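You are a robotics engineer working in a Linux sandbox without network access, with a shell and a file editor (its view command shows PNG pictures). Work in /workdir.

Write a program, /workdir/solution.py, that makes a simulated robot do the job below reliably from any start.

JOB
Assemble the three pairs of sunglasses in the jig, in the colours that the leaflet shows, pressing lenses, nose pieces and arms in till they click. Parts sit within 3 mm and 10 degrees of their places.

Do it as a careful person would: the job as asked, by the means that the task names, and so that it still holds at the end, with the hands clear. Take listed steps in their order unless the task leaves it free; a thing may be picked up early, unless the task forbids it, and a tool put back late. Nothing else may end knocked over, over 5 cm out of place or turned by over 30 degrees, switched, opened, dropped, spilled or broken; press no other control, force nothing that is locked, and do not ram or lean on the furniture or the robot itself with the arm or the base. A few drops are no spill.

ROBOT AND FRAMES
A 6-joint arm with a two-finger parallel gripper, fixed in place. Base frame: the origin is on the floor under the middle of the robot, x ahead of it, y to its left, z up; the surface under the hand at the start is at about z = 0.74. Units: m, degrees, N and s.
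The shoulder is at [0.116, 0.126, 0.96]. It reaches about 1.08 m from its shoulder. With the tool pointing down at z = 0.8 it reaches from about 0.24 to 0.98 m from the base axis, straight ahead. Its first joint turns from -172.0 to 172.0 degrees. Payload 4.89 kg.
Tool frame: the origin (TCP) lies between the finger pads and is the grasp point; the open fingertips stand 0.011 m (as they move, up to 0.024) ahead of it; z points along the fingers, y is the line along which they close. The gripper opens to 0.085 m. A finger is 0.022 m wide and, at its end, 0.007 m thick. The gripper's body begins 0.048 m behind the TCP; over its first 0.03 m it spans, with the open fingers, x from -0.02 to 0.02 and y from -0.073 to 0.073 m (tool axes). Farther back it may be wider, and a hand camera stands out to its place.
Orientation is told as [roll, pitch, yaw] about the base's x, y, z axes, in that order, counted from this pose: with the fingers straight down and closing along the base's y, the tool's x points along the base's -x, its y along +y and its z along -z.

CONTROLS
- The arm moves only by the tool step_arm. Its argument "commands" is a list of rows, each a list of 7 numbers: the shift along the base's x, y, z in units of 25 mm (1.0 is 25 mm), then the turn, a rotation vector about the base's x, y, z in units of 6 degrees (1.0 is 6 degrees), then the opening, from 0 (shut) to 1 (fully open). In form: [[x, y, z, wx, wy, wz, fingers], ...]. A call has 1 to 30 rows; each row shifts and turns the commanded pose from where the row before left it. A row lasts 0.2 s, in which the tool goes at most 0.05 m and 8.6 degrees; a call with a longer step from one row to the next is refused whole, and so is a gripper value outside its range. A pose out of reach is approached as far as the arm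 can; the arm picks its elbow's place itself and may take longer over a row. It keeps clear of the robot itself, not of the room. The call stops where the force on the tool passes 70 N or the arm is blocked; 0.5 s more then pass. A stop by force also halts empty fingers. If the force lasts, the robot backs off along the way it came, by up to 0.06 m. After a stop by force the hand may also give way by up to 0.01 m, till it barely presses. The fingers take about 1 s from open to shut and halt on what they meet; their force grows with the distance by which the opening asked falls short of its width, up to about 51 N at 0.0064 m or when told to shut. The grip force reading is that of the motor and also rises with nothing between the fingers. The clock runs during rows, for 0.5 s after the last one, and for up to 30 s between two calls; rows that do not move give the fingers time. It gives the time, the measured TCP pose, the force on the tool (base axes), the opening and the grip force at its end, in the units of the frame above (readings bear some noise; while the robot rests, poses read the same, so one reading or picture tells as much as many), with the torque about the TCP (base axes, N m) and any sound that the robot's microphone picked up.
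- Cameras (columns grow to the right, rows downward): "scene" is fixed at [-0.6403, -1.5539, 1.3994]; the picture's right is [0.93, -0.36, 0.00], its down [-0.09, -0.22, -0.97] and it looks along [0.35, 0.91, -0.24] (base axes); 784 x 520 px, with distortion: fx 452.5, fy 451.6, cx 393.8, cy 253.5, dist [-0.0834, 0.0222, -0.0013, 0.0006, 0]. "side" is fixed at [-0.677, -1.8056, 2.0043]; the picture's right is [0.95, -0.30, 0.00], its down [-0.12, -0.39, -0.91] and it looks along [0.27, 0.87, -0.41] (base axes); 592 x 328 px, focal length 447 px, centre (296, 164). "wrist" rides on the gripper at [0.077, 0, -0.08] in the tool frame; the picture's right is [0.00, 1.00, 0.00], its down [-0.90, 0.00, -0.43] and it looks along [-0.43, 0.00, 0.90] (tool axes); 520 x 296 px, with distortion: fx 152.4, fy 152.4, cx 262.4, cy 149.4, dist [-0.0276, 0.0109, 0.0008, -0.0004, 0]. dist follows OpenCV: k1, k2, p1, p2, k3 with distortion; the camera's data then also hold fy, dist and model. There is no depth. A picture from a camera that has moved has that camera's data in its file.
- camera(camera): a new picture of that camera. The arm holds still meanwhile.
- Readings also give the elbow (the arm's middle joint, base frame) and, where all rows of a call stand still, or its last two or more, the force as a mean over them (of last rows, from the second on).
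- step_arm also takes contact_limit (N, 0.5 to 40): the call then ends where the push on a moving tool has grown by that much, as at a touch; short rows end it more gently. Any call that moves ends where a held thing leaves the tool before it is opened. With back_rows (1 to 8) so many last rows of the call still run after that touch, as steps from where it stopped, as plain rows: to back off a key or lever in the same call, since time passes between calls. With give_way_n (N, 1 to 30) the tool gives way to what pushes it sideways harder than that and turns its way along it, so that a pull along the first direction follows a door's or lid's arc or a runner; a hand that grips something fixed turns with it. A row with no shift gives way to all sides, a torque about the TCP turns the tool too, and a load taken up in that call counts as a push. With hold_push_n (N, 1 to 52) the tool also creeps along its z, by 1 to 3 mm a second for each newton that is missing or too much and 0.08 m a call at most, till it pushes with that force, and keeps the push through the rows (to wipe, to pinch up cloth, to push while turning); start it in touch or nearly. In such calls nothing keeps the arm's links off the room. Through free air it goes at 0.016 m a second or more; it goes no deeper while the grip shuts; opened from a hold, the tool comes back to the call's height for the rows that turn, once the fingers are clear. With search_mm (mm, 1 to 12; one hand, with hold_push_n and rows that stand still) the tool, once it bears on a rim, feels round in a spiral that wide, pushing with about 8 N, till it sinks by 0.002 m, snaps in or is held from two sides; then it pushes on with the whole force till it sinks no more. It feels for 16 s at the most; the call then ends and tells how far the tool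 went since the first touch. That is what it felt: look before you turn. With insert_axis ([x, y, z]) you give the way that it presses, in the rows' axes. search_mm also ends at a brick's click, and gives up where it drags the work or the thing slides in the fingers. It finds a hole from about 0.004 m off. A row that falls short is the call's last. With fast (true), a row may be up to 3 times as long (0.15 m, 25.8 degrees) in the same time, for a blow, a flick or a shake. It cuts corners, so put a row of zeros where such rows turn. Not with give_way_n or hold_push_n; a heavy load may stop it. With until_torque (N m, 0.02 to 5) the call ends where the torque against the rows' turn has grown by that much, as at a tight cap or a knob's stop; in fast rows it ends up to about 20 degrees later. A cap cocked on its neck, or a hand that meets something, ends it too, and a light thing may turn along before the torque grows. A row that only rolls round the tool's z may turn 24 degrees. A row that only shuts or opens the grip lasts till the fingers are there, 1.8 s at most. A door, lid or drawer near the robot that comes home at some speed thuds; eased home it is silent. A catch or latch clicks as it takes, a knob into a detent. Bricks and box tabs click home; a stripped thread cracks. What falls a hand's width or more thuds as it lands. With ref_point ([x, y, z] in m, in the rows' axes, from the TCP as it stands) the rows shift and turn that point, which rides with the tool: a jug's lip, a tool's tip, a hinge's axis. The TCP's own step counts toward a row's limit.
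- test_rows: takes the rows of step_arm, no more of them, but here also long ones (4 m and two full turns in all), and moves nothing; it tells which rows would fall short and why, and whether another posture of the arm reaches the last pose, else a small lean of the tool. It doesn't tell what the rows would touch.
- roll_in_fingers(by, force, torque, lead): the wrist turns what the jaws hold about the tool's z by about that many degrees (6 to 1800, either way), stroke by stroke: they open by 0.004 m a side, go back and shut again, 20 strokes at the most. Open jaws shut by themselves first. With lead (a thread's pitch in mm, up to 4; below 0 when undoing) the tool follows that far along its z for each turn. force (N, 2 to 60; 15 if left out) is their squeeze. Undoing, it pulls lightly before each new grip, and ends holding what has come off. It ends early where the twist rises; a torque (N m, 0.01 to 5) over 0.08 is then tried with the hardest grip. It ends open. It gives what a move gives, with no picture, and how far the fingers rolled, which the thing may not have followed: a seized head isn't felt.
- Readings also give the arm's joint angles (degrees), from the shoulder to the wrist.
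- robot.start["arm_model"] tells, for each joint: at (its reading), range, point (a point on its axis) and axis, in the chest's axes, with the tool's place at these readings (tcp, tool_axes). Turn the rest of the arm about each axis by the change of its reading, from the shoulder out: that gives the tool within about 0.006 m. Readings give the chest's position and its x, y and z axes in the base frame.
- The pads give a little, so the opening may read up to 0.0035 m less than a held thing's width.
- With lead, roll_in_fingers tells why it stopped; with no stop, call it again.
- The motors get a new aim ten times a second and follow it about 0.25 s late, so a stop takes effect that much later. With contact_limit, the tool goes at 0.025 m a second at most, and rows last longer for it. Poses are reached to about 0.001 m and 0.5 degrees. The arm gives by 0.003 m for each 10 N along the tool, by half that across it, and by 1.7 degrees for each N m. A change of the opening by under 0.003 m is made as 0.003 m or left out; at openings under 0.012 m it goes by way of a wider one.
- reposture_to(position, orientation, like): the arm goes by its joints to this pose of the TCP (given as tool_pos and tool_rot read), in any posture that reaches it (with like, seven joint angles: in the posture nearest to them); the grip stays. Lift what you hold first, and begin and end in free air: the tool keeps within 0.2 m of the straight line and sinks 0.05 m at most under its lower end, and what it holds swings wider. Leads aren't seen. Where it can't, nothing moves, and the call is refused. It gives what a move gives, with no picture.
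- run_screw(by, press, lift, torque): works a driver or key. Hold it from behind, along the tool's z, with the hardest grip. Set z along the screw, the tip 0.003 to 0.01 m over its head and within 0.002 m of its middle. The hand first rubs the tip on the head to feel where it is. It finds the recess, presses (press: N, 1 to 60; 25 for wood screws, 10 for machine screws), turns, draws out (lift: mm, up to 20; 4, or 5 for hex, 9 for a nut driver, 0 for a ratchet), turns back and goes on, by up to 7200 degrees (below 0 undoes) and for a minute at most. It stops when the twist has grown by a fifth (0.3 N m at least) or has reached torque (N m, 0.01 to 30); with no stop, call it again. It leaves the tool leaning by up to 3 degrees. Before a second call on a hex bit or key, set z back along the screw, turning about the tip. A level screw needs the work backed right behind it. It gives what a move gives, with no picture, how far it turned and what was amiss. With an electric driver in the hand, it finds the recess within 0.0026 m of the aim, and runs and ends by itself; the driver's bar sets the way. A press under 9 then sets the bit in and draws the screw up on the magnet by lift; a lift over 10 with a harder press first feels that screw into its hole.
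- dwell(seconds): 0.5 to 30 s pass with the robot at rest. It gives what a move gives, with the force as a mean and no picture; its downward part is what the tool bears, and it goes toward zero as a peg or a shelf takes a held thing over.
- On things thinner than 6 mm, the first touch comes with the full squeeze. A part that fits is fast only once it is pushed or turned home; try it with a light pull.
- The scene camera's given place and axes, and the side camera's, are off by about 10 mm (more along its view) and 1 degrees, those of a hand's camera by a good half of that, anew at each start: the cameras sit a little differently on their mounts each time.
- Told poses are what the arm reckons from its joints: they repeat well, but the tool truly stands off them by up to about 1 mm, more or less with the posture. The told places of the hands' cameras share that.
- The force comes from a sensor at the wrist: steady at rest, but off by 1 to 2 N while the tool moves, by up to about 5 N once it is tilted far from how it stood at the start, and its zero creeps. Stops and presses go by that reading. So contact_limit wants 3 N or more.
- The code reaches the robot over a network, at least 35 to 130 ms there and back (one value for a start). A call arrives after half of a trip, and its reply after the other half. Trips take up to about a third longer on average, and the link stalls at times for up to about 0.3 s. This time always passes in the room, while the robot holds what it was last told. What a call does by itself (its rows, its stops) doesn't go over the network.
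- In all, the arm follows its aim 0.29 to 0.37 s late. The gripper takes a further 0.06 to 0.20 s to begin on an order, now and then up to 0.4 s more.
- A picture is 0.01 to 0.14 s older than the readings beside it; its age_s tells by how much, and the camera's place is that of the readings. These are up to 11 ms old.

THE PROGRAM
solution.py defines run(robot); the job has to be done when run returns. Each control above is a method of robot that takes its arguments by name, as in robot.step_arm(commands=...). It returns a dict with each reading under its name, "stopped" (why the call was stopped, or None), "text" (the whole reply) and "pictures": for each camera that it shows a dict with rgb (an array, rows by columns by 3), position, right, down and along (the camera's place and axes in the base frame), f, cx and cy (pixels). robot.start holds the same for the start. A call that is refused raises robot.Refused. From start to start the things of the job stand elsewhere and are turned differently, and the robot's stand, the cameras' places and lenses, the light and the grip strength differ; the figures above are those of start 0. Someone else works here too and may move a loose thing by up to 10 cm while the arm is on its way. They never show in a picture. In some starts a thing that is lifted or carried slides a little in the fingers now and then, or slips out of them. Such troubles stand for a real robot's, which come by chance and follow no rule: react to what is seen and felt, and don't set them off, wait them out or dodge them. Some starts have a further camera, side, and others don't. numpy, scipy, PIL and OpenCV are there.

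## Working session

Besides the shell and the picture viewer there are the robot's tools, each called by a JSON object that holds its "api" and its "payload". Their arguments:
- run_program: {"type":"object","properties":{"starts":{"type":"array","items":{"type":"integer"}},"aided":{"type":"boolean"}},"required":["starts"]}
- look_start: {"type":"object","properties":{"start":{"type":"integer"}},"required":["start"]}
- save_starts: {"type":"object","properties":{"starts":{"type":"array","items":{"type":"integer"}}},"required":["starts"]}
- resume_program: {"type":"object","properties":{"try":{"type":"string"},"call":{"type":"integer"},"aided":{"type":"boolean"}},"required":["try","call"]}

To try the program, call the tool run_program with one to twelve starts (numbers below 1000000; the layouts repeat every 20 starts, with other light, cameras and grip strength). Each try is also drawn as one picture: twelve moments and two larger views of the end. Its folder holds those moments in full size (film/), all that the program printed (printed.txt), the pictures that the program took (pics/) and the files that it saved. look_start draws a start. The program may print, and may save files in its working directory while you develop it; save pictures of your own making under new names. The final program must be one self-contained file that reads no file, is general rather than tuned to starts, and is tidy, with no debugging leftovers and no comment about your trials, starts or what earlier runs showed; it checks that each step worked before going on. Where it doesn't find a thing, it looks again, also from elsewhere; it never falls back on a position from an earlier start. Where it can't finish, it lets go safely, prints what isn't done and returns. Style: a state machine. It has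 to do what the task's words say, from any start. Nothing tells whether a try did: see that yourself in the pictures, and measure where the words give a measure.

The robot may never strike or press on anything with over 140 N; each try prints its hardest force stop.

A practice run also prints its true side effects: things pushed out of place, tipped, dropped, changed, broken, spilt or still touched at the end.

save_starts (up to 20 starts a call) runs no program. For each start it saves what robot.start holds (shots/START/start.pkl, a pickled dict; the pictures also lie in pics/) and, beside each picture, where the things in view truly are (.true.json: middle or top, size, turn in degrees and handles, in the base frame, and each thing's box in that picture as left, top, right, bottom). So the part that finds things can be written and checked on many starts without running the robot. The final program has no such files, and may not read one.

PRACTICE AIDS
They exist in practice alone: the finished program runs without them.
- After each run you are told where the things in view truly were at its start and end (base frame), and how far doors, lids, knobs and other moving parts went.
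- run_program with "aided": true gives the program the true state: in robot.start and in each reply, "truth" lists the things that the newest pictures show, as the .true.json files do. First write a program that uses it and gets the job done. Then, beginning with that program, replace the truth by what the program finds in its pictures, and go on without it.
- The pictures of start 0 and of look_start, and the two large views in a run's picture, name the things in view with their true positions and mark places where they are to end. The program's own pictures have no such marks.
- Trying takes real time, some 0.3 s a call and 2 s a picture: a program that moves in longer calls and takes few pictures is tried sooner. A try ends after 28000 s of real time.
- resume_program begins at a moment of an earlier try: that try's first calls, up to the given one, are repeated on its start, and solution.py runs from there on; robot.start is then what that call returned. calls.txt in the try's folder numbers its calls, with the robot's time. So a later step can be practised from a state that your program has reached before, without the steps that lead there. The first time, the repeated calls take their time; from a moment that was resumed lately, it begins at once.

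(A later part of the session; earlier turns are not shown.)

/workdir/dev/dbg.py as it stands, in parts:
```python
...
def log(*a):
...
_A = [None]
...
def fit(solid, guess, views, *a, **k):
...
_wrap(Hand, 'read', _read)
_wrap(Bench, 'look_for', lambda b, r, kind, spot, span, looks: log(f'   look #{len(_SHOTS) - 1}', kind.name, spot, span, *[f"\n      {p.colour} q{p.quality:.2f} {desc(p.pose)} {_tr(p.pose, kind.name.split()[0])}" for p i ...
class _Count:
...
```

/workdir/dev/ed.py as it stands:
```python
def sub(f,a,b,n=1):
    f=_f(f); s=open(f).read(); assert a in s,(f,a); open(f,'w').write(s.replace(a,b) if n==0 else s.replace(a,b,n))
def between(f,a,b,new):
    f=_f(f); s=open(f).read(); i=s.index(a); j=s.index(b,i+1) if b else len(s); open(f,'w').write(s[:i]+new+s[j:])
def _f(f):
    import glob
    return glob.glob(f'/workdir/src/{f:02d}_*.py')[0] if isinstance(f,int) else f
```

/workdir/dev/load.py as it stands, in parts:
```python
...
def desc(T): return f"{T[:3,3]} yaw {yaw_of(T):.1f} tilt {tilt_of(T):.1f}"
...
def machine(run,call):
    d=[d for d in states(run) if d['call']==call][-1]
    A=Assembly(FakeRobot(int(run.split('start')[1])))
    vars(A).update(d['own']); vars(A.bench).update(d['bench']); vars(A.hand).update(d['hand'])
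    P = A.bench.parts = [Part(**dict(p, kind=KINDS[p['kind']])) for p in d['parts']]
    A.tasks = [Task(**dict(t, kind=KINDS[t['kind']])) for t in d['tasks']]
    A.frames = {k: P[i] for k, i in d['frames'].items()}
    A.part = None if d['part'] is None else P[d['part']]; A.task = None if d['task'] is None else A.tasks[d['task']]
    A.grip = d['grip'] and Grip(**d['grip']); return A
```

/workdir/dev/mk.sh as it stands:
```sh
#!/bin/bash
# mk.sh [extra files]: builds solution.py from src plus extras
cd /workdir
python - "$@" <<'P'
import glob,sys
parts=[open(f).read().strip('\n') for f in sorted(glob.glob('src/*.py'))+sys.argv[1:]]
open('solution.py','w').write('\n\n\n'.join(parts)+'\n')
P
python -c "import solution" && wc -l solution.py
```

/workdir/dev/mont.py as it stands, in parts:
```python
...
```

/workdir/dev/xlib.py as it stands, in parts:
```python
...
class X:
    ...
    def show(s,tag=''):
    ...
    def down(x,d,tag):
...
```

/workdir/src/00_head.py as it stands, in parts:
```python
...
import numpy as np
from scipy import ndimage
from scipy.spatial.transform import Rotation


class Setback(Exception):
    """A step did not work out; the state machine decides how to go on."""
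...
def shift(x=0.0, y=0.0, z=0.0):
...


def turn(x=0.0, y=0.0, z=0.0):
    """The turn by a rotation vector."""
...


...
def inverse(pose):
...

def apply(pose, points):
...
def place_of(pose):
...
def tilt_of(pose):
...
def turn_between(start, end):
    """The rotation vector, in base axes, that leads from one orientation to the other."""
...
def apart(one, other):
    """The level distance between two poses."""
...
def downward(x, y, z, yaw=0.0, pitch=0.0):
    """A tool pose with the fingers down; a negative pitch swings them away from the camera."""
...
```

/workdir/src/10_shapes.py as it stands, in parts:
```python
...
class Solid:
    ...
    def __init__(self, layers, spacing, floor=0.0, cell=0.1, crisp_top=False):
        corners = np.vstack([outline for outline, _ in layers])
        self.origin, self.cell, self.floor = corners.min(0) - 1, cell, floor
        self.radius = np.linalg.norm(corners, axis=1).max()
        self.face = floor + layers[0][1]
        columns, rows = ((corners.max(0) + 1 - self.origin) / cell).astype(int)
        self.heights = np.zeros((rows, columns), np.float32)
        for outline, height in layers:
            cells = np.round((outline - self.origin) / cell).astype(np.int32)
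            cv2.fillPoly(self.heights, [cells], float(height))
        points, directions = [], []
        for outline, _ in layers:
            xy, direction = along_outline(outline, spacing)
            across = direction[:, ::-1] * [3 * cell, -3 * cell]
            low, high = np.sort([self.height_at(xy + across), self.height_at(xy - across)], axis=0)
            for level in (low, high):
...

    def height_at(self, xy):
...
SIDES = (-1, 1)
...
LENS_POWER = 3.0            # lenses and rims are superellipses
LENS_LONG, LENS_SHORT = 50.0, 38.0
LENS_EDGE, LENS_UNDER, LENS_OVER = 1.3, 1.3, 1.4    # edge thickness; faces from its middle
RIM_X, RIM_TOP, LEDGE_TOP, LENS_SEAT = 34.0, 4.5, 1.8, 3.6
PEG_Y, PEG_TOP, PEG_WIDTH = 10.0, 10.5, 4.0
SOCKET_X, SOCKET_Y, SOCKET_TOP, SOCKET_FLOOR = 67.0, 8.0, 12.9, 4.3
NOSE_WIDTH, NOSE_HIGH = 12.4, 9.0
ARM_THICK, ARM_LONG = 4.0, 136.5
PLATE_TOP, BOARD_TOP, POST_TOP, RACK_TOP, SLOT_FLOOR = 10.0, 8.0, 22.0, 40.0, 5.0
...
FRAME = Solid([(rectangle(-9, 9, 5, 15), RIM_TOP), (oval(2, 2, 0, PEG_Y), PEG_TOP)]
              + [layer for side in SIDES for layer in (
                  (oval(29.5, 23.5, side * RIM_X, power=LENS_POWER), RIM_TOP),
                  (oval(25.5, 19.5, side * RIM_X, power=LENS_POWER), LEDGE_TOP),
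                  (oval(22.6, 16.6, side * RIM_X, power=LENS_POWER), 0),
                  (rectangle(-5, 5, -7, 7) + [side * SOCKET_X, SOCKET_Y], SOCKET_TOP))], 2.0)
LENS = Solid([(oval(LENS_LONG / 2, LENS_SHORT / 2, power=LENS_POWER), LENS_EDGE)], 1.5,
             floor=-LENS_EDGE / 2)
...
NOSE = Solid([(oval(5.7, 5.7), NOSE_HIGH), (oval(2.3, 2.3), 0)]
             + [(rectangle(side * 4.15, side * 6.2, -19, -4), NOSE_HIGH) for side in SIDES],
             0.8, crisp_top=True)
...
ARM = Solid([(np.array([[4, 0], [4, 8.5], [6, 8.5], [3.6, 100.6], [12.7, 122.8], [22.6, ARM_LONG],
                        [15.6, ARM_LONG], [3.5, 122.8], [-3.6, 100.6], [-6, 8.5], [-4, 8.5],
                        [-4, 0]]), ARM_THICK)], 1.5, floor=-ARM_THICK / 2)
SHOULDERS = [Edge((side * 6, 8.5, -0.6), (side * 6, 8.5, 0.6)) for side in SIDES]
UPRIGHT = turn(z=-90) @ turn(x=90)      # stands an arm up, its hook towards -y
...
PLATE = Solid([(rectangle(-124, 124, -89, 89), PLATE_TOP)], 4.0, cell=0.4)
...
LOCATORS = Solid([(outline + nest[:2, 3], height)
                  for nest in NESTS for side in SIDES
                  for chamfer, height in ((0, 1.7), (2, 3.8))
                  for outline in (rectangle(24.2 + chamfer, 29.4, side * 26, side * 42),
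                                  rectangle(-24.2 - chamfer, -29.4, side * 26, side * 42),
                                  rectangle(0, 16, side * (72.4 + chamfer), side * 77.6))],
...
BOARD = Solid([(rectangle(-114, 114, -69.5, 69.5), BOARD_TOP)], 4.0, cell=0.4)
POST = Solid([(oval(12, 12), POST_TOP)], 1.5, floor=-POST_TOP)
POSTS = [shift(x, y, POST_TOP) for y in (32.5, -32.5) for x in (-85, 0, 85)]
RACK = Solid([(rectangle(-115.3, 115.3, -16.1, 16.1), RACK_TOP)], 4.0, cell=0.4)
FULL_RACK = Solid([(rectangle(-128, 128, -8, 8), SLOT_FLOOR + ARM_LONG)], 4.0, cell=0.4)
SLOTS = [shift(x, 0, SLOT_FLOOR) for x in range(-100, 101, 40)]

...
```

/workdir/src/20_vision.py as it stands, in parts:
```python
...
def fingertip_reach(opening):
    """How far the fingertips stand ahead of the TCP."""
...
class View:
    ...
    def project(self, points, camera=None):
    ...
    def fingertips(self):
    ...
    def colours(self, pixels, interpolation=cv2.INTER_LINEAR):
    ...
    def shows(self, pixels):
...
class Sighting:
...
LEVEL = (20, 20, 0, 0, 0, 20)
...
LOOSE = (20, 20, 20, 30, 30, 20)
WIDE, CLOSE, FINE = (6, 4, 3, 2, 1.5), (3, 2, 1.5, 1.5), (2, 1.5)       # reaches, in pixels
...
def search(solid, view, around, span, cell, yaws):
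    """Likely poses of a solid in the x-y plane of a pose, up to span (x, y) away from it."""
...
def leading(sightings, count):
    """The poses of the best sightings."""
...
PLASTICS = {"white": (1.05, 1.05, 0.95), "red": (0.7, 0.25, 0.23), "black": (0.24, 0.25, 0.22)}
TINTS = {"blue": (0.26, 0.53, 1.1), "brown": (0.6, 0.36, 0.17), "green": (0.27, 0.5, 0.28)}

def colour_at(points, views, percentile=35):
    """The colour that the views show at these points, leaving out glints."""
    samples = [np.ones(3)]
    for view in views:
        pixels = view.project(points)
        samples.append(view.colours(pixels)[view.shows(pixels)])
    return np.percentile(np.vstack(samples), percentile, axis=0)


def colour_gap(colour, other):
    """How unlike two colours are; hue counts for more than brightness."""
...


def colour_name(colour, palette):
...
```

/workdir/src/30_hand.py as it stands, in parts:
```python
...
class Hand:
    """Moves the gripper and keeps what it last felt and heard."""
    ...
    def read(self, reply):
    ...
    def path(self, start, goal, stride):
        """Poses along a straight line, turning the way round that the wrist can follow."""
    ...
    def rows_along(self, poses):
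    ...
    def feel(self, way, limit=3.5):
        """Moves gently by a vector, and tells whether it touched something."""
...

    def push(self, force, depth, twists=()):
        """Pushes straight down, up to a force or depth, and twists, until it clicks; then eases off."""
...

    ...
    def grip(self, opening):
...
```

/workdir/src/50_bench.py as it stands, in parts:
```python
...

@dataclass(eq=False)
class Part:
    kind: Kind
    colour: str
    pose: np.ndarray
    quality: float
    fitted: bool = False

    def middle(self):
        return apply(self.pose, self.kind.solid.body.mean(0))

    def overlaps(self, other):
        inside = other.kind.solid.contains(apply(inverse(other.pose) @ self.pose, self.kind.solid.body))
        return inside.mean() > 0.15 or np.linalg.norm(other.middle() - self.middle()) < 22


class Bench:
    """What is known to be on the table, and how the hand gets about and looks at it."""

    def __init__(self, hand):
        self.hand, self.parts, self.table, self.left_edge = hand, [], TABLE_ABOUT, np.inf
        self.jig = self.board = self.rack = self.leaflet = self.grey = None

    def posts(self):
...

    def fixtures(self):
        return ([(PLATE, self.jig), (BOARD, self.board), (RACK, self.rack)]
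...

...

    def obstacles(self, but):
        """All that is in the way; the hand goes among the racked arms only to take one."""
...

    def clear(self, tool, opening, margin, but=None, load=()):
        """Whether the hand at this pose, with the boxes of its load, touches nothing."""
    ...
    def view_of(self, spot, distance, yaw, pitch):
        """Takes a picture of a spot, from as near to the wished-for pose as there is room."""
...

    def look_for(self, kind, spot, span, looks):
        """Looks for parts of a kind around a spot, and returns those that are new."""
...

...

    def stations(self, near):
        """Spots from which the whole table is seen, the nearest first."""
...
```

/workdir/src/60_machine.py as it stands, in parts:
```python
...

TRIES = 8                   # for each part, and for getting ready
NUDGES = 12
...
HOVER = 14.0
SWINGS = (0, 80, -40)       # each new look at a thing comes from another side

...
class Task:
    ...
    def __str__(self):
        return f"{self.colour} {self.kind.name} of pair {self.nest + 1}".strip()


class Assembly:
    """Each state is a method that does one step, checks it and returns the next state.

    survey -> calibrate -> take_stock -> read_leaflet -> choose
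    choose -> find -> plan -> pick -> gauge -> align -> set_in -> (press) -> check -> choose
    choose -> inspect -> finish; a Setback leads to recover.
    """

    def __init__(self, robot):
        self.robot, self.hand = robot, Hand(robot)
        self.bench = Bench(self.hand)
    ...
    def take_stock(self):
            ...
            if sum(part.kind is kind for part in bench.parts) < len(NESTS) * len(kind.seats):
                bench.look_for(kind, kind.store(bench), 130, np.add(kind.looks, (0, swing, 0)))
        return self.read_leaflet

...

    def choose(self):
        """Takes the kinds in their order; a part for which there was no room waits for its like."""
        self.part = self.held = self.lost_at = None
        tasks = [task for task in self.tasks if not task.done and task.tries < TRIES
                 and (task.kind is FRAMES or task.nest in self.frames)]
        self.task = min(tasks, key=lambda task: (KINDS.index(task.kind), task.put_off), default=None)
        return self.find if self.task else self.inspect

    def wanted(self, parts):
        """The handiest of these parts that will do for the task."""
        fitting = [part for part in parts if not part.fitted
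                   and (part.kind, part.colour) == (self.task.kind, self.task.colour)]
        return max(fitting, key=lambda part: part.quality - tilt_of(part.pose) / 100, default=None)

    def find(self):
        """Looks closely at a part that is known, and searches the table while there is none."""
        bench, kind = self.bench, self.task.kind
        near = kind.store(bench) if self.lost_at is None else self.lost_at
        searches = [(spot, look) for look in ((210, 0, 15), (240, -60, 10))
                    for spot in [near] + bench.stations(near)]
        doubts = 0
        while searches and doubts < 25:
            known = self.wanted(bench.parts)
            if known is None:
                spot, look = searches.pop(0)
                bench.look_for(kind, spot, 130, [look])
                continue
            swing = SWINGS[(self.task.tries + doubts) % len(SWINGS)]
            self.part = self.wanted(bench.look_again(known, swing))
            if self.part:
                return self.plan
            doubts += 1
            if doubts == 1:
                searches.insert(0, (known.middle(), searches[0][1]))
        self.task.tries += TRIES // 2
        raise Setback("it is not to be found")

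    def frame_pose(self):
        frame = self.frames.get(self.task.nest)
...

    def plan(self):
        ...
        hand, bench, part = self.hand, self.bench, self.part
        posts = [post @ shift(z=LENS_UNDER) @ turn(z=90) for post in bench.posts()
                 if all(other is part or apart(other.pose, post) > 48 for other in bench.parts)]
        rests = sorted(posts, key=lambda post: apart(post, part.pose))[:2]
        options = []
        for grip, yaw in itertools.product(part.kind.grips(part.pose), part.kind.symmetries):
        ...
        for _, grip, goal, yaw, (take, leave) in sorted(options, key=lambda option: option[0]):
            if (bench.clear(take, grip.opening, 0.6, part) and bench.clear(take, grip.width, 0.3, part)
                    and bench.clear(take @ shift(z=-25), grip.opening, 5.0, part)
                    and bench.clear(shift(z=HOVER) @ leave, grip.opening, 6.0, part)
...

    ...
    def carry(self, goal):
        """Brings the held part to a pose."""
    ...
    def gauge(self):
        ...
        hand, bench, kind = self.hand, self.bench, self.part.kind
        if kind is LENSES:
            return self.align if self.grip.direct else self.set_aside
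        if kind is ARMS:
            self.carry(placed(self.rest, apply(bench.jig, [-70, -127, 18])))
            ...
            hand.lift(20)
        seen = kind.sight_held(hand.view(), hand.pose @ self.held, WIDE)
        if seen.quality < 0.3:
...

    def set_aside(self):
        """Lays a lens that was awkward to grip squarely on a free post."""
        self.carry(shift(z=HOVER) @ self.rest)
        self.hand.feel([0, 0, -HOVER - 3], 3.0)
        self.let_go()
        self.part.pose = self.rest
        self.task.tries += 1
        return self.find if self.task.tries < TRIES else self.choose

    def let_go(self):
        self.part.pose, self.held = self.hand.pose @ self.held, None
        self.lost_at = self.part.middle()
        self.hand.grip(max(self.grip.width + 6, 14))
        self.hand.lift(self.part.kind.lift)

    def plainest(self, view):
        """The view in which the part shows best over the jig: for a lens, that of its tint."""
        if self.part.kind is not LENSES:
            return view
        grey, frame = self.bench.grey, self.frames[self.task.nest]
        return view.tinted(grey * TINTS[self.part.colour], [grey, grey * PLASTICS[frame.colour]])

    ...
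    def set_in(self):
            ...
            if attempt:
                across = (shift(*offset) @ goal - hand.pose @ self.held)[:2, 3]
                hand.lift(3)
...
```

View /workdir/v/a.png

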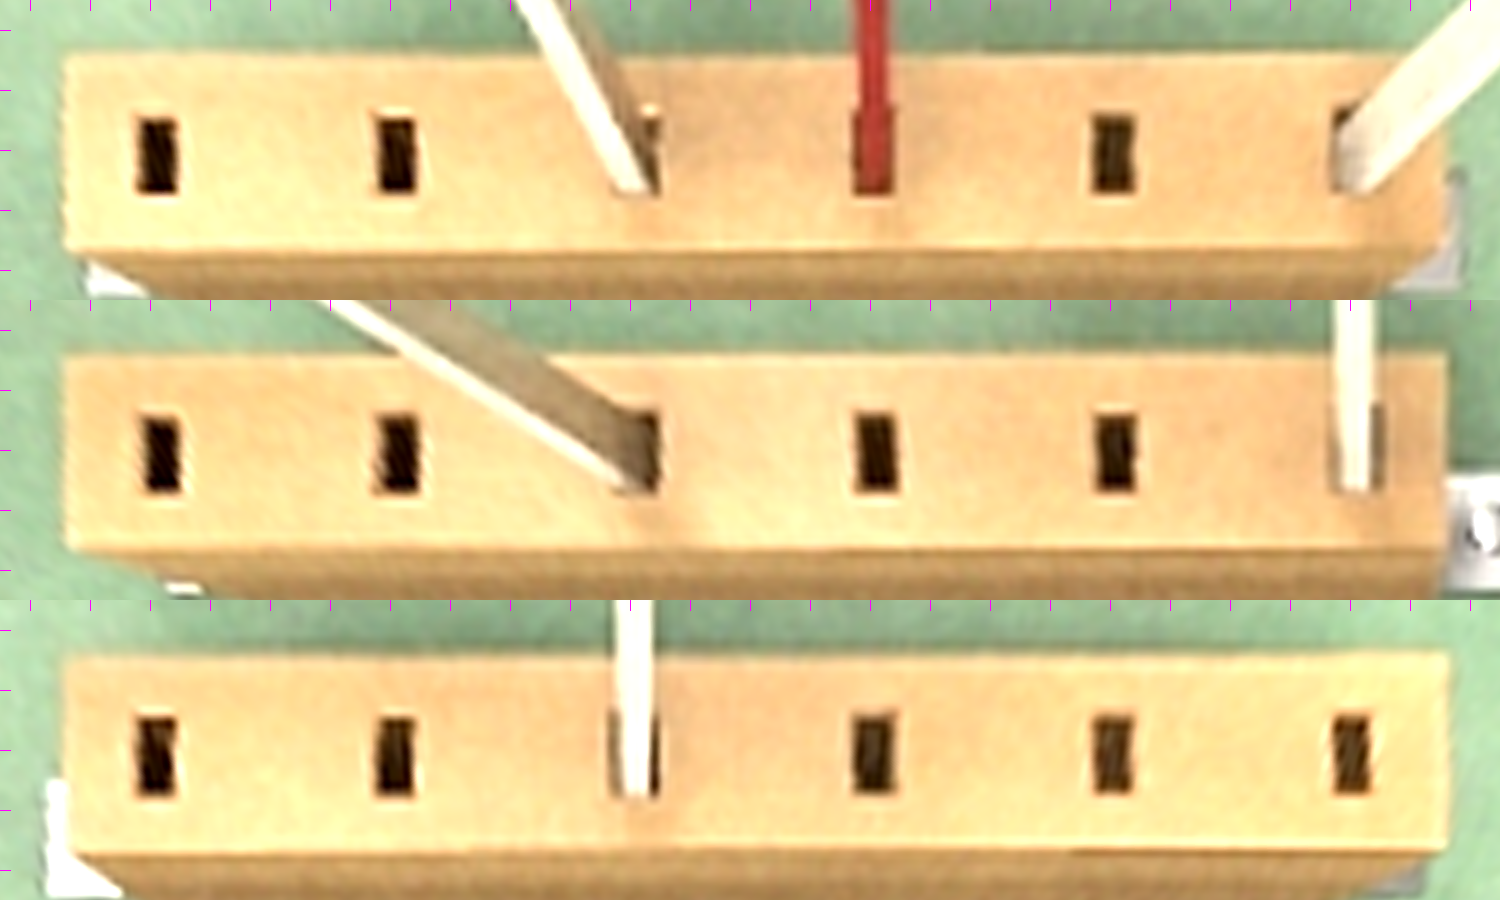

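```bash
cd /workdir && cat > src/40_kinds.py <<'EOF'
# ---------------------------------------------------------------- the four kinds of part

@dataclass
class Grip:
    tool: np.ndarray        # the tool's pose in the part's axes
    width: float
    opening: float          # on the way in
    cost: float
    direct: bool = True     # otherwise the part has to be set down and gripped anew
    grounded: bool = False  # the fingertips go down onto what the part lies on


def pinch(point, yaw, pitch, width, along=0.0):
    """The tool pose whose fingertips end at a point, so far along their width."""
    return downward(*point, yaw, pitch) @ shift(-along, 0, -fingertip_reach(width))


def sine(angle):
    return np.sin(np.radians(abs(angle)))


def is_level(pose):
    return tilt_of(pose) < 0.8


def is_standing(pose):
    return pose[2, 1] > 0.9


class Kind:
    """How a kind of part is found, gripped and fitted."""

    palette = PLASTICS
    unlit_share = 30            # the percentage of it that is likely to be free of glints
    symmetries = (0,)
    faces = (np.eye(4),)        # the ways up in which it can lie
    spread = LEVEL
    least_quality = 0.6
    squeeze = 20.0              # how far the fingers are told to close beyond its width
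    lift = 28.0
    detent = 0.0                # how far over its seat it rests until it is pressed in
    top, straddle = 0.0, 0.0    # the height at which it is pressed, and the opening for that
    underside = 0.0             # how far its origin is from what it lies on
    store_looks = ((210, 0, 15),)       # a look is the camera's distance, a yaw and a pitch

    def store(self, bench):
        """The middle of the place where parts of this kind are kept."""
        return apply(bench.jig, [0, 200, 0])

    def close_looks(self, pose):
        return (150, 0, -5), (160, -90, -8), (155, -60, 20)

    def rests(self, bench, part):
        """Where a part that is awkward to grip can be set down."""
        return []

    def guesses(self, bench, view, spot, span):
        """Likely poses of parts that lie on the table or on what stands there."""
        planes = [shift(*spot[:2], bench.table + height + self.underside) @ face
                  for height in (0, PLATE_TOP, POST_TOP) for face in self.faces]
        guesses = []
        for pose in leading([seen for plane in planes for seen in
                             search(self.solid, view, plane, (span, span), *self.raster)], 45):
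            middle, resting = apply(pose, self.solid.middle), bench.settled(self, pose)
            ray, rise = place_of(view.pose) - middle, (apply(resting, self.solid.middle) - middle)[2]
            if abs(rise) < 6.5:
                guesses.append(shift(*ray[:2] * rise / ray[2]) @ resting)
        return guesses[:12]

    def sightings(self, bench, views, guesses):
        """A tilt shows poorly, so a part lies as guessed unless another slant fits clearly better."""
        found = [fit(self.solid, guess, views, self.spread, CLOSE) for guess in guesses]
        for guess in guesses * (len(views) > 1):
            seen = fit(self.solid, guess, views, LOOSE)
            edge = apply(seen.pose, self.solid.points)
            if tilt_of(seen.pose) < 48 and -5 < min(edge[:, 2] - bench.ground(self, edge)) < 7:
                found.append(Sighting(seen.pose, seen.quality - 0.08))
        return found

    def sight_held(self, view, pose):
        return fit(self.solid, pose, [view], self.in_hand, WIDE, view.fingertips())


class Frame(Kind):
    """Held by the peg on its bridge, and laid between the locators."""

    name, solid, raster = "frame", FRAME, (2.0, range(0, 360, 6))
    seats = [np.eye(4)]
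    in_hand = (3, 1, 0.1, 0.3, 0.3, 10)

    def guesses(self, bench, view, spot, span):
        return [guess @ turn(z=yaw) for guess in super().guesses(bench, view, spot, span)[:5]
                for yaw in (0, 180)]

    def grips(self, pose):
        for pitch, yaw in itertools.product((0, -12, -18, -24), range(0, 360, 15)):
            point = (0, PEG_Y, RIM_TOP + 1.0 + 5 * sine(pitch))
            yield Grip(pinch(point, yaw, pitch, PEG_WIDTH, 6 * bool(pitch)), PEG_WIDTH, 14, -pitch)


class Lens(Kind):
    """Held by its edges, let into its rim and pressed in with the fingertips."""

    name, solid, raster = "lens", LENS, (1.5, range(0, 180, 10))
    seats = [shift(side * RIM_X, 0, LENS_SEAT) for side in SIDES]
    palette, unlit_share, symmetries = TINTS, 15, (0, 180)
    store_looks = (160, -90, -8), (165, -90, 20)
    in_hand = (3, 0, 0, 0, 0, 0)
    squeeze, detent, underside, top, straddle = 4.0, 1.2, LENS_UNDER, LENS_OVER, 22.0

    # The planes in which it can lean on a post.
    LEANS = [turn(z=way) @ shift(12) @ turn(y=tilt) @ shift(out, 0, LENS_UNDER)
             for way in range(0, 360, 30) for tilt, out in ((34, 3), (24, 16))]

    def store(self, bench):
        return apply(bench.board, [0, 0, POST_TOP])

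    def rests(self, bench, part):
        free = [post @ shift(z=LENS_UNDER) @ turn(z=90) for post in bench.posts()
                if all(other is part or apart(other.pose, post) > 48 for other in bench.parts)]
        return sorted(free, key=lambda post: apart(post, part.pose))[:2]

    def guesses(self, bench, view, spot, span):
        guesses = super().guesses(bench, view, spot, span)
        for post in bench.posts():
            if apart(post, shift(*spot)) < span + 20:
                guesses += leading([seen for lean in self.LEANS for seen in
                                    search(LENS, view, post @ lean, (10, 8), *self.raster)], 6)
        return guesses

    def sight_held(self, view, pose):
        """It is taken to be turned as it was picked up, unless another turn fits clearly better."""
        seen = super().sight_held(view, pose)
        turned = fit(LENS, pose, [view], (3, 1, 0.15, 0.2, 3, 5), WIDE, view.fingertips())
        clearly = np.linalg.norm(turn_between(pose, turned.pose)) > 4
        return turned if clearly and turned.quality > seen.quality + 0.1 else seen

    def overhang(self, pose):
        """The spot of a lens that overhangs its seat most, and the heading of its edge there."""
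        edge = apply(pose, LENS.points)[:, :2]
        size = np.linalg.norm(2 * edge / [LENS_LONG, LENS_SHORT], LENS_POWER, axis=1)
        most = np.argmax(np.linalg.norm(edge, axis=1) * (1 - 1 / size))
        x, y, _ = LENS.directions[most]
        return LENS.points[most] * [1, 1, 0] - [2 * y, -2 * x, 0], np.degrees(np.arctan2(-x, y))

    def grips(self, pose):
        for yaw, pitch, along, (depth, shallow), gap in itertools.product(
                (0, 180, 90, -90), (0, 10, -10, 20, -20, 30, -30), (0, 4, -4, 7, -7),
                ((4.0, 0), (3.0, 1.5), (0.5, 12)), (7, 4.5)):
            width = LENS_LONG if yaw % 180 else LENS_SHORT
            grounded = depth < LENS_UNDER
            direct = is_level(pose) and width == LENS_SHORT and pitch == 0
            if not (grounded and (pitch or tilt_of(pose) > 14)):
                yield Grip(pinch((0, 0, -depth), yaw, pitch, width, along), width, width + gap,
                           shallow + 6 * (not direct) + abs(pitch) / 20 + (along / 4.5) ** 2
                           + (7 - gap) / 2, direct, grounded)


class Nose(Kind):
    """Held across its pads and pressed onto the peg."""

    name, solid, raster = "nose piece", NOSE, (1.2, range(0, 360, 12))
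    seats = [shift(0, PEG_Y, RIM_TOP)]
    palette = {}
    spread = (20, 20, 0.3, 0.3, 0.3, 20)
    least_quality = 0.55
    in_hand = (3, 1, 0.15, 0.2, 0.5, 1)
    detent, top = 2.2, NOSE_HIGH

    def grips(self, pose):
        for pitch, yaw, gap, along in itertools.product((0, -12, -22), (90, -90), (11, 5), (0, 6, -6)):
            point = (0, -4, max(2.8, 1.0 + (11 - along) * sine(pitch)))
            yield Grip(pinch(point, yaw, pitch, NOSE_WIDTH, along), NOSE_WIDTH, NOSE_WIDTH + gap,
                       point[2] - pitch + (11 - gap) / 3 + abs(along) / 2)


class Arm(Kind):
    """Drawn from the rack by its bend and pressed into its socket.

    One that has fallen is laid across two lens posts, taken from there at a slant and racked again.
    """

    name, solid, raster = "arm", ARM, (2.0, range(0, 360, 3))
    seats = [shift(side * SOCKET_X, SOCKET_Y, SOCKET_FLOOR) @ UPRIGHT for side in SIDES]
    faces = np.eye(4), turn(y=180)
    store_looks = (210, -70, 0), (210, -110, 0)
    least_quality = 0.5
    lift, detent, underside = 50.0, 2.5, ARM_THICK / 2

    def store(self, bench):
        return apply(bench.rack, [0, 0, 110])

    def close_looks(self, pose):
        return self.store_looks if is_standing(pose) else np.add(super().close_looks(pose), (30, 0, 0))

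    def rests(self, bench, part):
        across = [bench.board @ shift(24, y, POST_TOP + self.underside) @ turn(z=90)
                  @ self.faces[int(part.pose[2, 2] < 0)] for y in POST_ROWS]
        if not any(abs(pose - part.pose)[:3, :3].max() < 0.3 and apart(pose, part.pose) < 15
                   for pose in across):
            return across
        return [slot for slot in bench.slots()
                if all(other is part or apart(other.pose, slot) > 15 for other in bench.parts)]

    def guesses(self, bench, view, spot, span):
        racked = [slot @ turn(z=-2) for slot in bench.slots() if apart(slot, shift(*spot)) < span + 20]
        if spot[2] > bench.table + RACK_TOP + 15:
            return racked
        return racked + super().guesses(bench, view, spot, span + ARM_LONG / 2)

    def sightings(self, bench, views, guesses):
        return ([fit(ARM, guess, views, (1, 1, 0, 2, 2, 2), CLOSE) for guess in filter(is_standing, guesses)]
                + super().sightings(bench, views, [guess for guess in guesses if not is_standing(guess)]))

    def sight_held(self, view, pose):
        """Its sides tell how it leans one way; seen edge-on, only its shoulder tells the other."""
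        eye = apply(inverse(pose), place_of(view.pose))
        edge_on = abs(eye[0]) > abs(eye[2])
        seen = fit(ARM, pose, [view], (0, 0.5, 0, 1, 0, not edge_on), CLOSE, view.fingertips())
        end = fit(SHOULDERS[int(eye[0] > 0)], seen.pose, [view], (0, 0, 0, 0, 10, 0), WIDE,
                  view.fingertips())
        return Sighting(end.pose if edge_on and end.quality > 0.5 else seen.pose, seen.quality)

    def grips(self, pose):
        if is_standing(pose):
            for yaw, pitch in itertools.product((90, -90), (0, 12, -12, 24, -24)):
                tool = inverse(UPRIGHT) @ pinch((0, -2, 105), yaw, pitch, ARM_THICK) @ shift(z=10)
                yield Grip(tool, ARM_THICK, 17, 3.0 * (yaw < 0) + abs(pitch) / 4)
            return
        face = self.faces[int(pose[2, 2] < 0)]
        for y, pitch in itertools.product((66, 60), (45, 38, 52)):
            yield Grip(face @ pinch((0, y, -5), 90, pitch, 9), 9, 22, abs(pitch - 45) / 7, False)
        for y, yaw, gap in itertools.product((62, 48, 76, 34, 90, 20), (90, -90), (14, 6)):
            width = np.interp(y, (8.5, 100), (12, 7.2))
            yield Grip(face @ pinch((0, y, -1), yaw, 0, width), width, width + gap,
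                       abs(y - 62) / 7 + (14 - gap) / 2, False, True)


FRAMES, LENSES, NOSES, ARMS = KINDS = Frame(), Lens(), Nose(), Arm()
EOF
cat > dev/e1.py <<'EOF'
from ed import *
sub(0,'from scipy import ndimage\n','from scipy import ndimage\nfrom scipy.optimize import linprog\n')
sub(10,'''        self.face = floor + layers[0][1]
''','''        self.face = floor + layers[0][1]
        self.middle = np.r_[corners.min(0) + corners.max(0), floor + self.face] / 2
''')
sub(10,'POSTS = [shift(x, y, POST_TOP) for y in (32.5, -32.5)','POST_ROWS = (32.5, -32.5)\nPOSTS = [shift(x, y, POST_TOP) for y in POST_ROWS')
sub(10,'SLOTS = [shift(x, 0, SLOT_FLOOR) for x in range(-100, 101, 40)]','SLOTS = [shift(x, 0, SLOT_FLOOR) @ turn(z=yaw) @ UPRIGHT\n         for x in range(-100, 101, 40) for yaw in (0, 180)]')
between(20,'def colour_at(','def colour_gap(','''def colour_at(points, views, percentile=35):
    """The colour that the views show at these points, leaving out glints."""
    samples = [np.full(3, 255.0)]
    for view in views:
        pixels = view.project(points)
        samples.append(view.colours(pixels)[view.shows(pixels)])
    return np.percentile(np.vstack(samples), percentile, axis=0)


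''')
between(50,'@dataclass(eq=False)','class Bench:','''@dataclass(eq=False)
class Part:
    kind: Kind
    shade: np.ndarray       # the darkest that it has looked, since glints only brighten it
    pose: np.ndarray
    quality: float
    sure: bool              # it has been seen from several sides
    fitted: bool = False

    def colour(self):
        return colour_name(self.shade, self.kind.palette)

    def middle(self):
        return apply(self.pose, self.kind.solid.middle)

    def overlaps(self, other):
        body = apply(inverse(other.pose) @ self.pose, self.kind.solid.body)
        inside = (other.kind.solid.height_at(body[:, :2]) > 0) & (abs(body[:, 2]) < 6)
        return inside.mean() > 0.2 or np.linalg.norm(other.middle() - self.middle()) < 22


''')
between(50,'    def fixtures(self):','    def obstacles(','''    def slots(self):
        return [self.rack @ slot for slot in SLOTS]

    def fixtures(self):
        return ([(PLATE, self.jig), (LOCATORS, self.jig), (BOARD, self.board), (RACK, self.rack)]
                + [(POST, post) for post in self.posts()])

    def ground(self, kind, points):
        """The level of whatever a part of this kind could lie on at these points."""
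        level = np.full(len(points), self.table)
        for solid, pose in self.fixtures() + [
                (part.kind.solid, part.pose) for part in self.parts
                if is_level(part.pose) and (part.fitted or part.sure and part.kind is not kind)]:
            height = solid.height_at(apply(inverse(pose), points)[:, :2])
            level = np.maximum(level, (height > 0) * (pose[2, 3] + solid.floor + height))
        return level

    def settled(self, kind, pose):
        """How a part comes to rest, straight over or under a level pose."""
        body = apply(pose, kind.solid.body[::1 + len(kind.solid.body) // 250])
        middle = body.mean(0)
        level, *slope = linprog([1, 0, 0], -np.c_[np.ones(len(body)), (body - middle)[:, :2]],
                                -self.ground(kind, body), bounds=[(0, None)] + 2 * [(-0.6, 0.6)]).x
        tilt = turn(*np.degrees(np.arctan([slope[1], -slope[0]])))
        return shift(z=level + kind.underside - pose[2, 3]) @ shift(*middle) @ tilt @ shift(*-middle) @ pose

''')
between(50,'    def look_for(','    def stations(','''    def look_for(self, kind, spot, span, looks, guesses=()):
        """Looks for parts of a kind around a spot, and returns those that are new."""
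        views = [self.view_of(spot, *look) for look in looks]
        guesses = list(guesses) + kind.guesses(self, views[-1], spot, span)
        return self.take_note(kind, kind.sightings(self, views, guesses), views)

    def look_again(self, part, swing):
        """Replaces what is known of a loose part by what close looks show."""
        self.parts.remove(part)
        looks = np.add(part.kind.close_looks(part.pose), (0, swing, 0))
        return self.look_for(part.kind, part.middle(), 24, looks, [part.pose])

    def take_note(self, kind, sightings, views):
        """Adds the sightings that are clear, of a likely colour and not already known."""
        new = []
        for seen in sorted(sightings, key=lambda seen: -seen.quality):
            if seen.quality < kind.least_quality:
                break
            shade = min((colour_at(apply(seen.pose, kind.solid.body), [view], kind.unlit_share)
                         for view in views), key=sum) / self.grey
            part = Part(kind, shade, seen.pose, seen.quality, len(views) > 1)
            if ((kind is not LENSES or colour_gap(shade, TINTS[part.colour()]) < 0.5)
                    and not any(part.overlaps(other) for other in self.parts if other.kind is kind)):
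                self.parts.append(part)
                new.append(part)
        return new

''')
sub(60,'np.add(kind.looks, (0, swing, 0))','np.add(kind.store_looks, (0, swing, 0))')
sub(60,'TINTS[self.part.colour], [grey, grey * PLASTICS[frame.colour]]','TINTS[self.part.colour()], [grey, grey * PLASTICS[frame.colour()]]')
between(60,'    def choose(self):','    def frame_pose(','''    def choose(self):
        """Takes the kinds in their order; a part for which there was no room waits for its like."""
        self.part = self.held = self.lost_at = None
        tasks = [task for task in self.tasks if not task.done and task.tries < TRIES
                 and (task.kind is FRAMES or task.nest in self.frames)]
        self.task = min(tasks, default=None, key=lambda task: (
            KINDS.index(task.kind), task.put_off,
            min(map(bother, task.candidates(self.bench.parts)), default=np.inf)))
        return self.find if self.task else self.inspect

    def find(self):
        """Looks closely at a part that is known, and searches the table while there is none."""
        bench, task, kind = self.bench, self.task, self.task.kind
        near = kind.store(bench) if self.lost_at is None else self.lost_at
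        searches = [(spot, [look]) for look in SEARCH_LOOKS for spot in bench.stations(near)]
        searches[:0] = [(near, SEARCH_LOOKS[::-1]), (kind.store(bench), kind.store_looks)]
        doubts = 0
        while searches and doubts < 30:
            known = (task.candidates(bench.parts)
                     or [part for part in bench.parts if part.kind is kind and not part.sure])
            if not known:
                spot, looks = searches.pop(0)
                bench.look_for(kind, spot, 130, np.add(looks, (0, 10 * task.tries, 0)))
                continue
            likely = min(known, key=bother)
            seen = bench.look_again(likely, SWINGS[(task.tries + doubts) % len(SWINGS)])
            self.part = min(task.candidates(seen), key=bother, default=None)
            if self.part:
                return self.plan
            doubts += 1
            if doubts == 1:
                searches.insert(0, (likely.middle(), SEARCH_LOOKS[::-1]))
        for part in bench.parts:
            part.sure &= part.fitted or part.kind is not kind
        task.tries += TRIES // 3
        raise Setback("it is not to be found")

''')
sub(60,'''        return f"{self.colour} {self.kind.name} of pair {self.nest + 1}".strip()
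''','''        return f"{self.colour} {self.kind.name} of pair {self.nest + 1}".strip()

    def candidates(self, parts):
        return [part for part in parts
                if not part.fitted and (part.kind, part.colour()) == (self.kind, self.colour)]


def bother(part):
    """Ranks parts by how handy they are. The rack is emptied from its near end."""
    if is_standing(part.pose):
        return part.pose[0, 3] + 1000 * (part.quality < part.kind.least_quality)
    return tilt_of(part.pose) / 100 - part.quality
''')
sub(60,'SWINGS = (0, 80, -40)       #','SEARCH_LOOKS = (210, 0, 15), (240, -60, 0)\nSWINGS = (0, 80, -40)       #')
between(60,'''        posts = [post @ shift(z=LENS_UNDER)''','        options = []','''        rests = part.kind.rests(bench, part)
''')
sub(60,'''            if (bench.clear(take, grip.opening, 0.6, part) and bench.clear(take, grip.width, 0.3, part)
''','''            lowest = take @ shift(z=-1.0 * grip.grounded)
            if (bench.clear(lowest, grip.opening, 0.6, part) and bench.clear(lowest, grip.width, 0.3, part)
''')
sub(60,'''        if kind is LENSES:
            return self.align if self.grip.direct else self.set_aside
''','''        if not self.grip.direct:
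            return self.set_aside
        if kind is LENSES:
            return self.align
''')
sub(60,'hand.pose @ self.held, WIDE)','hand.pose @ self.held)',0)
between(60,'    def set_aside(self):','    def let_go(','''    def set_aside(self):
        """Puts a part that was awkward to grip where it can be gripped squarely."""
        hand, kind = self.hand, self.part.kind
        self.carry(shift(z=kind.lift - 8) @ self.rest)
        if is_standing(self.rest):
            view = hand.view()
            self.held = inverse(hand.pose) @ kind.sight_held(view, hand.pose @ self.held).pose
            rack = fit(RACK, self.bench.rack, [view], (1, 1, 0, 0, 0, 0.2), FINE).pose
            self.carry(shift(z=kind.lift - 10) @ rack @ inverse(self.bench.rack) @ self.rest)
        hand.feel([0, 0, -kind.lift], 3.0)
        for _ in range(4 * is_standing(self.rest)):
            if (hand.pose @ self.held - self.rest)[2, 3] > 8:
                hand.feel_round()
        if (hand.pose @ self.held - self.rest)[2, 3] > 8:
            raise Setback("it can't be set down")
        self.let_go()
        self.part.pose, self.part.quality = self.rest, 1.0
        self.task.tries += 1
        return self.find if self.task.tries < TRIES else self.choose

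''')
sub(30,'    def push(','''    def feel_round(self):
        """Feels for the hole on whose edge the held part stands, and lets the part sink in."""
        self.read(self.robot.step_arm(commands=self.rows_along(6 * [self.aim]), hold_push_n=9,
                                      search_mm=4, insert_axis=[0, 0, -1]))
        self.aim = self.pose

    def push(''')
sub(60,'TRIES = 8 ','TRIES = 10')
sub('dev/dbg.py','lambda b, r, kind, spot, span, looks:','lambda b, r, kind, spot, span, *a:')
sub('dev/dbg.py','{p.colour} q','{p.colour()} {p.shade * 10} q')
for f in ('dev/dbg.py','dev/load.py'):
    sub(f,"Part(**dict(p, kind=KINDS[p['kind']])) for p in d['parts']]","_part(p) for p in d['parts']]")
    open(f,'a').write('''def _part(p):
    p = dict(p, kind=KINDS[p['kind']])
    if 'colour' in p: p['shade'] = np.array(p['kind'].palette.get(p.pop('colour'), (1, 1, 1))); p['sure'] = True
    return Part(**p)
''')
EOF
python dev/e1.py; cat > dev/drop.py <<'EOF'
# drops a carried part at a random moment, once for each task
_rng = np.random.default_rng(SEED); _dropped = set(); _rows = Hand.rows_along
def _rows2(self, poses):
    rows, A = _rows(self, poses), _A[0]
    names = [_sys._getframe(k).f_code.co_name for k in range(1, 5)]
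    if ('carry' in names and A.task not in _dropped and A.task.kind.name in DROP and A.grip.direct
            and apart(poses[0], poses[-1]) > 60 and _rng.random() < (0.75 if A.task.kind is ARMS else 1)):
        _dropped.add(A.task); k = max(0, int(_rng.integers(len(rows))) - 1); log('   DROP', k, len(rows), desc(poses[k]))
        A.lose = k + 3
        for r in rows[k:]: r[6] = (self.opening + 9) / 85
        self.cut = poses[min(k + 3, len(poses) - 1)]
        return rows[:k + 3]
    return rows
Hand.rows_along = _rows2
_glide = Hand.glide
def _glide2(self, goal, stride=40.0):
    self.cut = None; _glide(self, goal, stride)
    if self.cut is not None:
        self.aim = self.cut; self.asked = self.opening; raise Setback('DROPPED')
Hand.glide = _glide2
EOF
sed -i 's/range(1, 5)\]/range(1, 6)]/' dev/drop.py
grep "\] choose" runs/021_start0/log.txt | awk '{printf "%s %s %s %s; ", $2,$4,$5,$8}'; echo; grep "\] choose" runs/021_start9/log.txt | awk '{printf "%s %s %s %s; ", $2,$4,$5,$8}'; python -c "
import sys; sys.path.insert(0,'dev')
from load import *
print(turn(x=2)@UPRIGHT - UPRIGHT@turn(z=-2))"
```

```text
c55]   ; c96] black frame 3; c124] red frame 2; c153] white frame 1; c271] green lens 3; c342] green lens 3; c437] brown lens 2; c493] brown lens 2; c568] blue lens 1; c608] blue lens 1; c686] nose piece 3; c718] nose piece 2; c734] nose piece 1; c760] nose piece 3; c870] nose piece 2; c941] nose piece 1; c957] nose piece 3; c973] nose piece 1; c989] nose piece 3; c1005] nose piece 1; c1021] nose piece 3; c1037] nose piece 1; c1054] nose piece 3; c1070] nose piece 1; c1086] nose piece 3; c1102] nose piece 1; c1118] nose piece 3; c1135] nose piece 1; c1176] black arm 3; c1214] black arm 3; c1250] red arm 2; c1289] red arm 2; c1325] white arm 1; c1364] white arm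 1; 
c63]   ; c105] black frame 3; c133] red frame 2; c161] white frame 1; c200] green lens 3; c250] green lens 3; c320] brown lens 2; c468] brown lens 2; c514] blue lens 1; c556] blue lens 1; c564] brown lens 2; c572] brown lens 2; c580] brown lens 2; c588] brown lens 2; c596] brown lens 2; c604] brown lens 2; c625] nose piece 3; c649] nose piece 2; c703] nose piece 1; c731] nose piece 3; c755] nose piece 2; c796] nose piece 3; c867] nose piece 2; c891] nose piece 2; c1154] nose piece 2; c1203] black arm 3; c1250] black arm 3; c1290] red arm 2; c1329] red arm 2; c1368] white arm 1; c1430] white arm 1; c1471] black arm 3; [[ 0. -0.  0.  0.]
 [ 0.  0. -0.  0.]
 [ 0.  0. -0.  0.]
 [ 0.  0.  0.  0.]]
```

```bash
cd /workdir && cat > dev/x4.py <<'EOF'
RESUME, MAXFAIL, SEED, DROP = ('021_start0', 1135), 24, 1, ('arm', 'nose piece')
_b = _begin
def _begin(A):
    s = _b(A)
    for t in A.tasks: t.tries = t.put_off = 0
    return s
EOF
dev/mk.sh dev/dbg.py dev/x4.py dev/drop.py
```

```text
1691 solution.py
```

{"api": "resume_program", "payload": {"try": "021_start0", "call": 1135, "aided": true}}

```text
start 0: the program ran to its end; ended at 4225 s after 1808 calls; force stops 1, the hardest at 70 N; side effects: none; picture: runs/027_start0/film.png
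truly, at the start (base frame, m): black frame middle [0.517, 0.097, 0.747], turned -91.0 degrees; red frame middle [0.656, 0.114, 0.747], turned 25.0 degrees; white frame middle [0.851, 0.084, 0.747], turned 99.0 degrees; green lens middle [0.647, -0.308, 0.749], turned -90.0 degrees; green lens middle [0.702, -0.392, 0.763], turned -93.0 degrees; brown lens middle [0.616, -0.396, 0.763], turned -97.0 degrees; brown lens middle [0.785, -0.322, 0.763], turned -90.0 degrees; blue lens middle [0.708, -0.315, 0.763], turned -98.0 degrees; blue lens middle [0.789, -0.388, 0.763], turned -88.0 degrees; nose piece middle [0.629, 0.316, 0.745], turned 172.0 degrees; nose piece middle [0.61, 0.367, 0.745], turned -48.0 degrees; nose piece middle [0.862, -0.021, 0.745], turned 60.0 degrees; black arm middle [0.76, -0.511, 0.814], turned 0.0 degrees; black arm middle [0.64, -0.511, 0.814], turned 0.0 degrees; red arm middle [0.6, -0.511, 0.814], turned 0.0 degrees; red arm middle [0.72, -0.511, 0.814], turned 0.0 degrees
truly, at the end (base frame, m): black frame middle [0.791, -0.12, 0.757], turned -90.0 degrees; red frame middle [0.706, -0.119, 0.757], turned -90.0 degrees; white frame middle [0.619, -0.12, 0.757], turned -90.0 degrees; green lens middle [0.791, -0.154, 0.754], turned -89.0 degrees; green lens middle [0.791, -0.086, 0.754], turned -90.0 degrees; brown lens middle [0.706, -0.085, 0.754], turned -88.0 degrees; brown lens middle [0.706, -0.153, 0.754], turned -88.0 degrees; blue lens middle [0.62, -0.086, 0.754], turned -90.0 degrees; blue lens middle [0.619, -0.154, 0.754], turned -90.0 degrees; nose piece middle [0.794, -0.12, 0.76], turned -90.0 degrees; nose piece middle [0.622, -0.12, 0.76], turned -91.0 degrees; nose piece middle [0.708, -0.119, 0.76],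 turned -91.0 degrees; black arm middle [0.791, -0.053, 0.823], turned -90.0 degrees; black arm middle [0.656, -0.315, 0.764], turned 3.0 degrees; red arm middle [0.655, -0.332, 0.769], turned -179.0 degrees; red arm middle [0.706, -0.053, 0.823], turned -89.0 degrees
1279s align nose piece of pair 3: DROPPED
nose piece of pair 1: there is no room to grip it
nose piece of pair 1: there is no room to grip it
nose piece of pair 1: there is no room to grip it
nose piece of pair 1: there is no room to grip it
1814s align nose piece of pair 1: DROPPED
1912s align red arm of pair 2: DROPPED
2007s align black arm of pair 3: DROPPED
2092s gauge white arm of pair 1: DROPPED
black arm of pair 3: there is no room to grip it
white arm of pair 1: there is no room to grip it
red arm of pair 2: there is no room to grip it
black arm of pair 3: there is no room to grip it
red arm of pair 2: there is no room to grip it
white arm of pair 1: there is no room to grip it
red arm of pair 2: there is no room to grip it
3167s pick black arm of pair 3: the fingers missed it
black arm of pair 3: there is no room to grip it
white arm of pair 1: there is no room to grip it
red arm of pair 2: there is no room to grip it
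white arm of pair 1: there is no room to grip it
3407s pick black arm of pair 3: the fingers missed it
3444s pick black arm of pair 3: the fingers missed it
black arm of pair 3: there is no room to grip it
white arm of pair 1: there is no room to grip it
red arm of pair 2: there is no room to grip it
black arm of pair 3: there is no room to grip it
red arm of pair 2: there is no room to grip it
white arm of pair 1: there is no room to grip it
black arm of pair 3: there is no room to grip it
red arm of pair 2: there is no room to grip it
white arm of pair 1: there is no room to grip it
red arm of pair 2: there is no room to grip it
white arm of pair 1: there is no room to grip it
red arm of pair 2: there is no room to grip it
4184s pick white arm of pair 1: the fingers missed it
white arm of pair 1: there is no room to grip it
Not done: black arm of pair 3, red arm of pair 2, white arm of pair 1
```

```bash
cd /workdir; ls runs | tail -2; grep -v "feel\|fit \|\] choose\|\] gauge\|\] recover\|push\|grip [0-9]" runs/027_start0/log.txt | cut -c1-140 | sed -n 1,75p
```

```text
026_start9
027_start0
[1234s c1135] find nose piece of pair 3
   look #2 nose piece [630.1 325.  744.3] 24
   look #5 nose piece [629.1 315.5 744.1] 24 
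       [4.3 4.2 3.9] q0.90 [627.8 308.8 739.6] y171.3 t0.3 | true-est [0.1 0.3 0.9] y172.0 t0
[1260s c1154] plan nose piece of pair 3
   grip [-0. -4. 27.] y90.0 t0.0 12.4 23.4 2.8 True False take [628.3 312.6 766.6] y-98.7 t0.3
[1260s c1154] pick nose piece of pair 3
[1274s c1162] align nose piece of pair 3
   DROP 11 16 [744.6  16.2 807.9] y-30.7 t0.1
   SETBACK DROPPED
[1281s c1166] find nose piece of pair 3
   look #9 nose piece [777.3 -65.7 739.8] 130 
       [10.7 11.  10.8] q0.89 [752.7  -2.8 739.7] y-131.1 t0.1 | true-est [-0.4  0.2  0.8] y-130.0 t0 
       [1.7 1.5 1.6] q0.55 [ 798.2 -114.9  759.6] y-82.7 t31.2 | true-est [-80.9  -3.1   0.1] y-91.0 t0
   look #12 nose piece [747.6   1.6 744.2] 24 
       [4.7 4.7 4.5] q0.86 [752.5  -2.8 739.8] y-131.0 t0.1 | true-est [-0.2  0.3  0.7] y-130.0 t0
[1302s c1181] plan nose piece of pair 3
   grip [ -0.  -18.6  27.5] y90.0 t22.0 12.4 23.4 32.4 True False take [738.4   9.4 767.4] y-41.0 t22.0
[1302s c1181] pick nose piece of pair 3
[1315s c1189] align nose piece of pair 3
[1319s c1193] set_in nose piece of pair 3
   !! heard: snap [ 781.7 -119.9  781.3] y-0.0 t21.6 [-2.8  3.3  1.9] 12.5
[1372s c1246] check nose piece of pair 3
[1373s c1248] find nose piece of pair 1
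   look #19 nose piece [ 790.2 -115.9  760.1] 24
   look #21 nose piece [ 790.2 -115.9  760.1] 130
   look #23 nose piece [705.8  80.  739.8] 130
   look #24 nose piece [705.8  80.  739.8] 130 
       [12.7 12.8 13.1] q0.56 [643.2 -34.8 750.2] y-90.4 t31.0 | true-est [ 73.  -86.6   6.3] y-91.0 t0
   look #27 nose piece [636.3 -32.4 753.7] 24
   look #28 nose piece [725.6  29.9 739.8] 130 
       [12.8 13.  13.2] q0.57 [619.1 -34.  749.8] y91.0 t0.0 | true-est [ 82.9 -85.2   5.7] y-91.0 t0
   look #31 nose piece [625.7 -33.8 754.3] 24
   look #32 nose piece [726.2 219.9 739.8] 130
   look #33 nose piece [555.6  30.4 739.8] 130 
       [11.4 11.4 11.3] q0.63 [593.3 -70.  749.8] y-1.7 t0.0 | true-est [ 16.9 444.   -9.3] y-48.0 t0 
       [6.1 7.3 6.1] q0.57 [659.9 -25.7 739.8] y-86.8 t0.0 | true-est [-42.9 393.1   0.7] y-48.0 t0
   look #36 nose piece [593.1 -76.7 754.3] 24
   look #39 nose piece [653.3 -26.1 744.3] 24
   look #40 nose piece [895.6  29.4 739.8] 130 
       [11.2 11.1 10.5] q0.58 [1016.6   69.9  739.8] y-48.4 t0.0 | true-est [-217.4 -186.3   15.7] y-90.0 t0
   look #43 nose piece [1011.6   65.5  744.3] 24
   look #44 nose piece [556.2 220.4 739.8] 130
   look #45 nose piece [896.2 219.4 739.8] 130
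   look #46 nose piece [ 725.  -160.1  739.8] 130 
       [8.9 9.  9.1] q0.65 [ 813.1 -141.1  753.7] y-0.9 t30.9 | true-est [-21.3  27.1   2.4] y-90.0 t0 
       [9.  8.9 8.7] q0.65 [ 813.9 -100.1  753. ] y-174.2 t30.2 | true-est [-21.4 -27.3   1.9] y-90.0 t0
   look #49 nose piece [815.4 -94.1 758. ] 24
   look #52 nose piece [ 815.4 -147.8  757.6] 24
   look #53 nose piece [ 555.  -159.6  739.8] 130 
       [7.  7.  6.9] q0.57 [ 605.8 -120.8  749.8] y86.4 t0.0 | true-est [96.2  2.3  5.7] y-91.0 t0
   look #56 nose piece [ 612.4 -121.3  754.3] 24
   look #57 nose piece [ 895.  -160.6  739.8] 130 
       [7.1 7.1 6.6] q0.65 [1020.9  -81.9  739.8] y160.9 t0.0 | true-est [-229.1  -45.7   15.7] y-90.0 t0
   look #60 nose piece [1023.   -75.6  744.3] 24
   look #61 nose piece [1015.6   29.   739.8] 130 
       [10.4 10.2  9.8] q0.59 [987.2  27.2 739.8] y161.8 t0.0  
       [10.1 10.5  9.6] q0.59 [968.2  82.4 739.8] y115.2 t0.1  
       [7.  6.7 6.3] q0.57 [1055.   -85.9  739.8] y-137.4 t0.0  
       [9.8 3.4 3.1] q0.57 [1137.4   45.7  739.8] y-79.8 t0.0  
       [6.5 6.4 5.8] q0.56 [1144.1  -18.6  739.8] y-98.7 t0.0  
       [7.6 7.4 6.5] q0.56 [1062.3   65.   739.8] y108.7 t0.0 
   look #64 nose piece [989.3  33.5 744.3] 24 
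       [10.5 10.3  9.4] q0.55 [981.3  45.2 739.7] y-9.5 t0.0 
   cpu 22
[1558s c1390] plan nose piece of pair 1
[1558s c1390] put_off nose piece of pair 1
   look #67 nose piece [974.3  85.2 744.3] 24
   look #70 nose piece [1068.6   67.1  744.3] 24
[1576s c1408] find nose piece of pair 1
   look #73 nose piece [1050.5  -81.   744.3] 24 
       [2.9 4.1 4.8] q0.56 [1049.1  -57.5  739.7] y122.7 t0.1 
[1588s c1417] plan nose piece of pair 1
[1588s c1417] put_off nose piece of pair 1
[1588s c1417] find nose piece of pair 1
```

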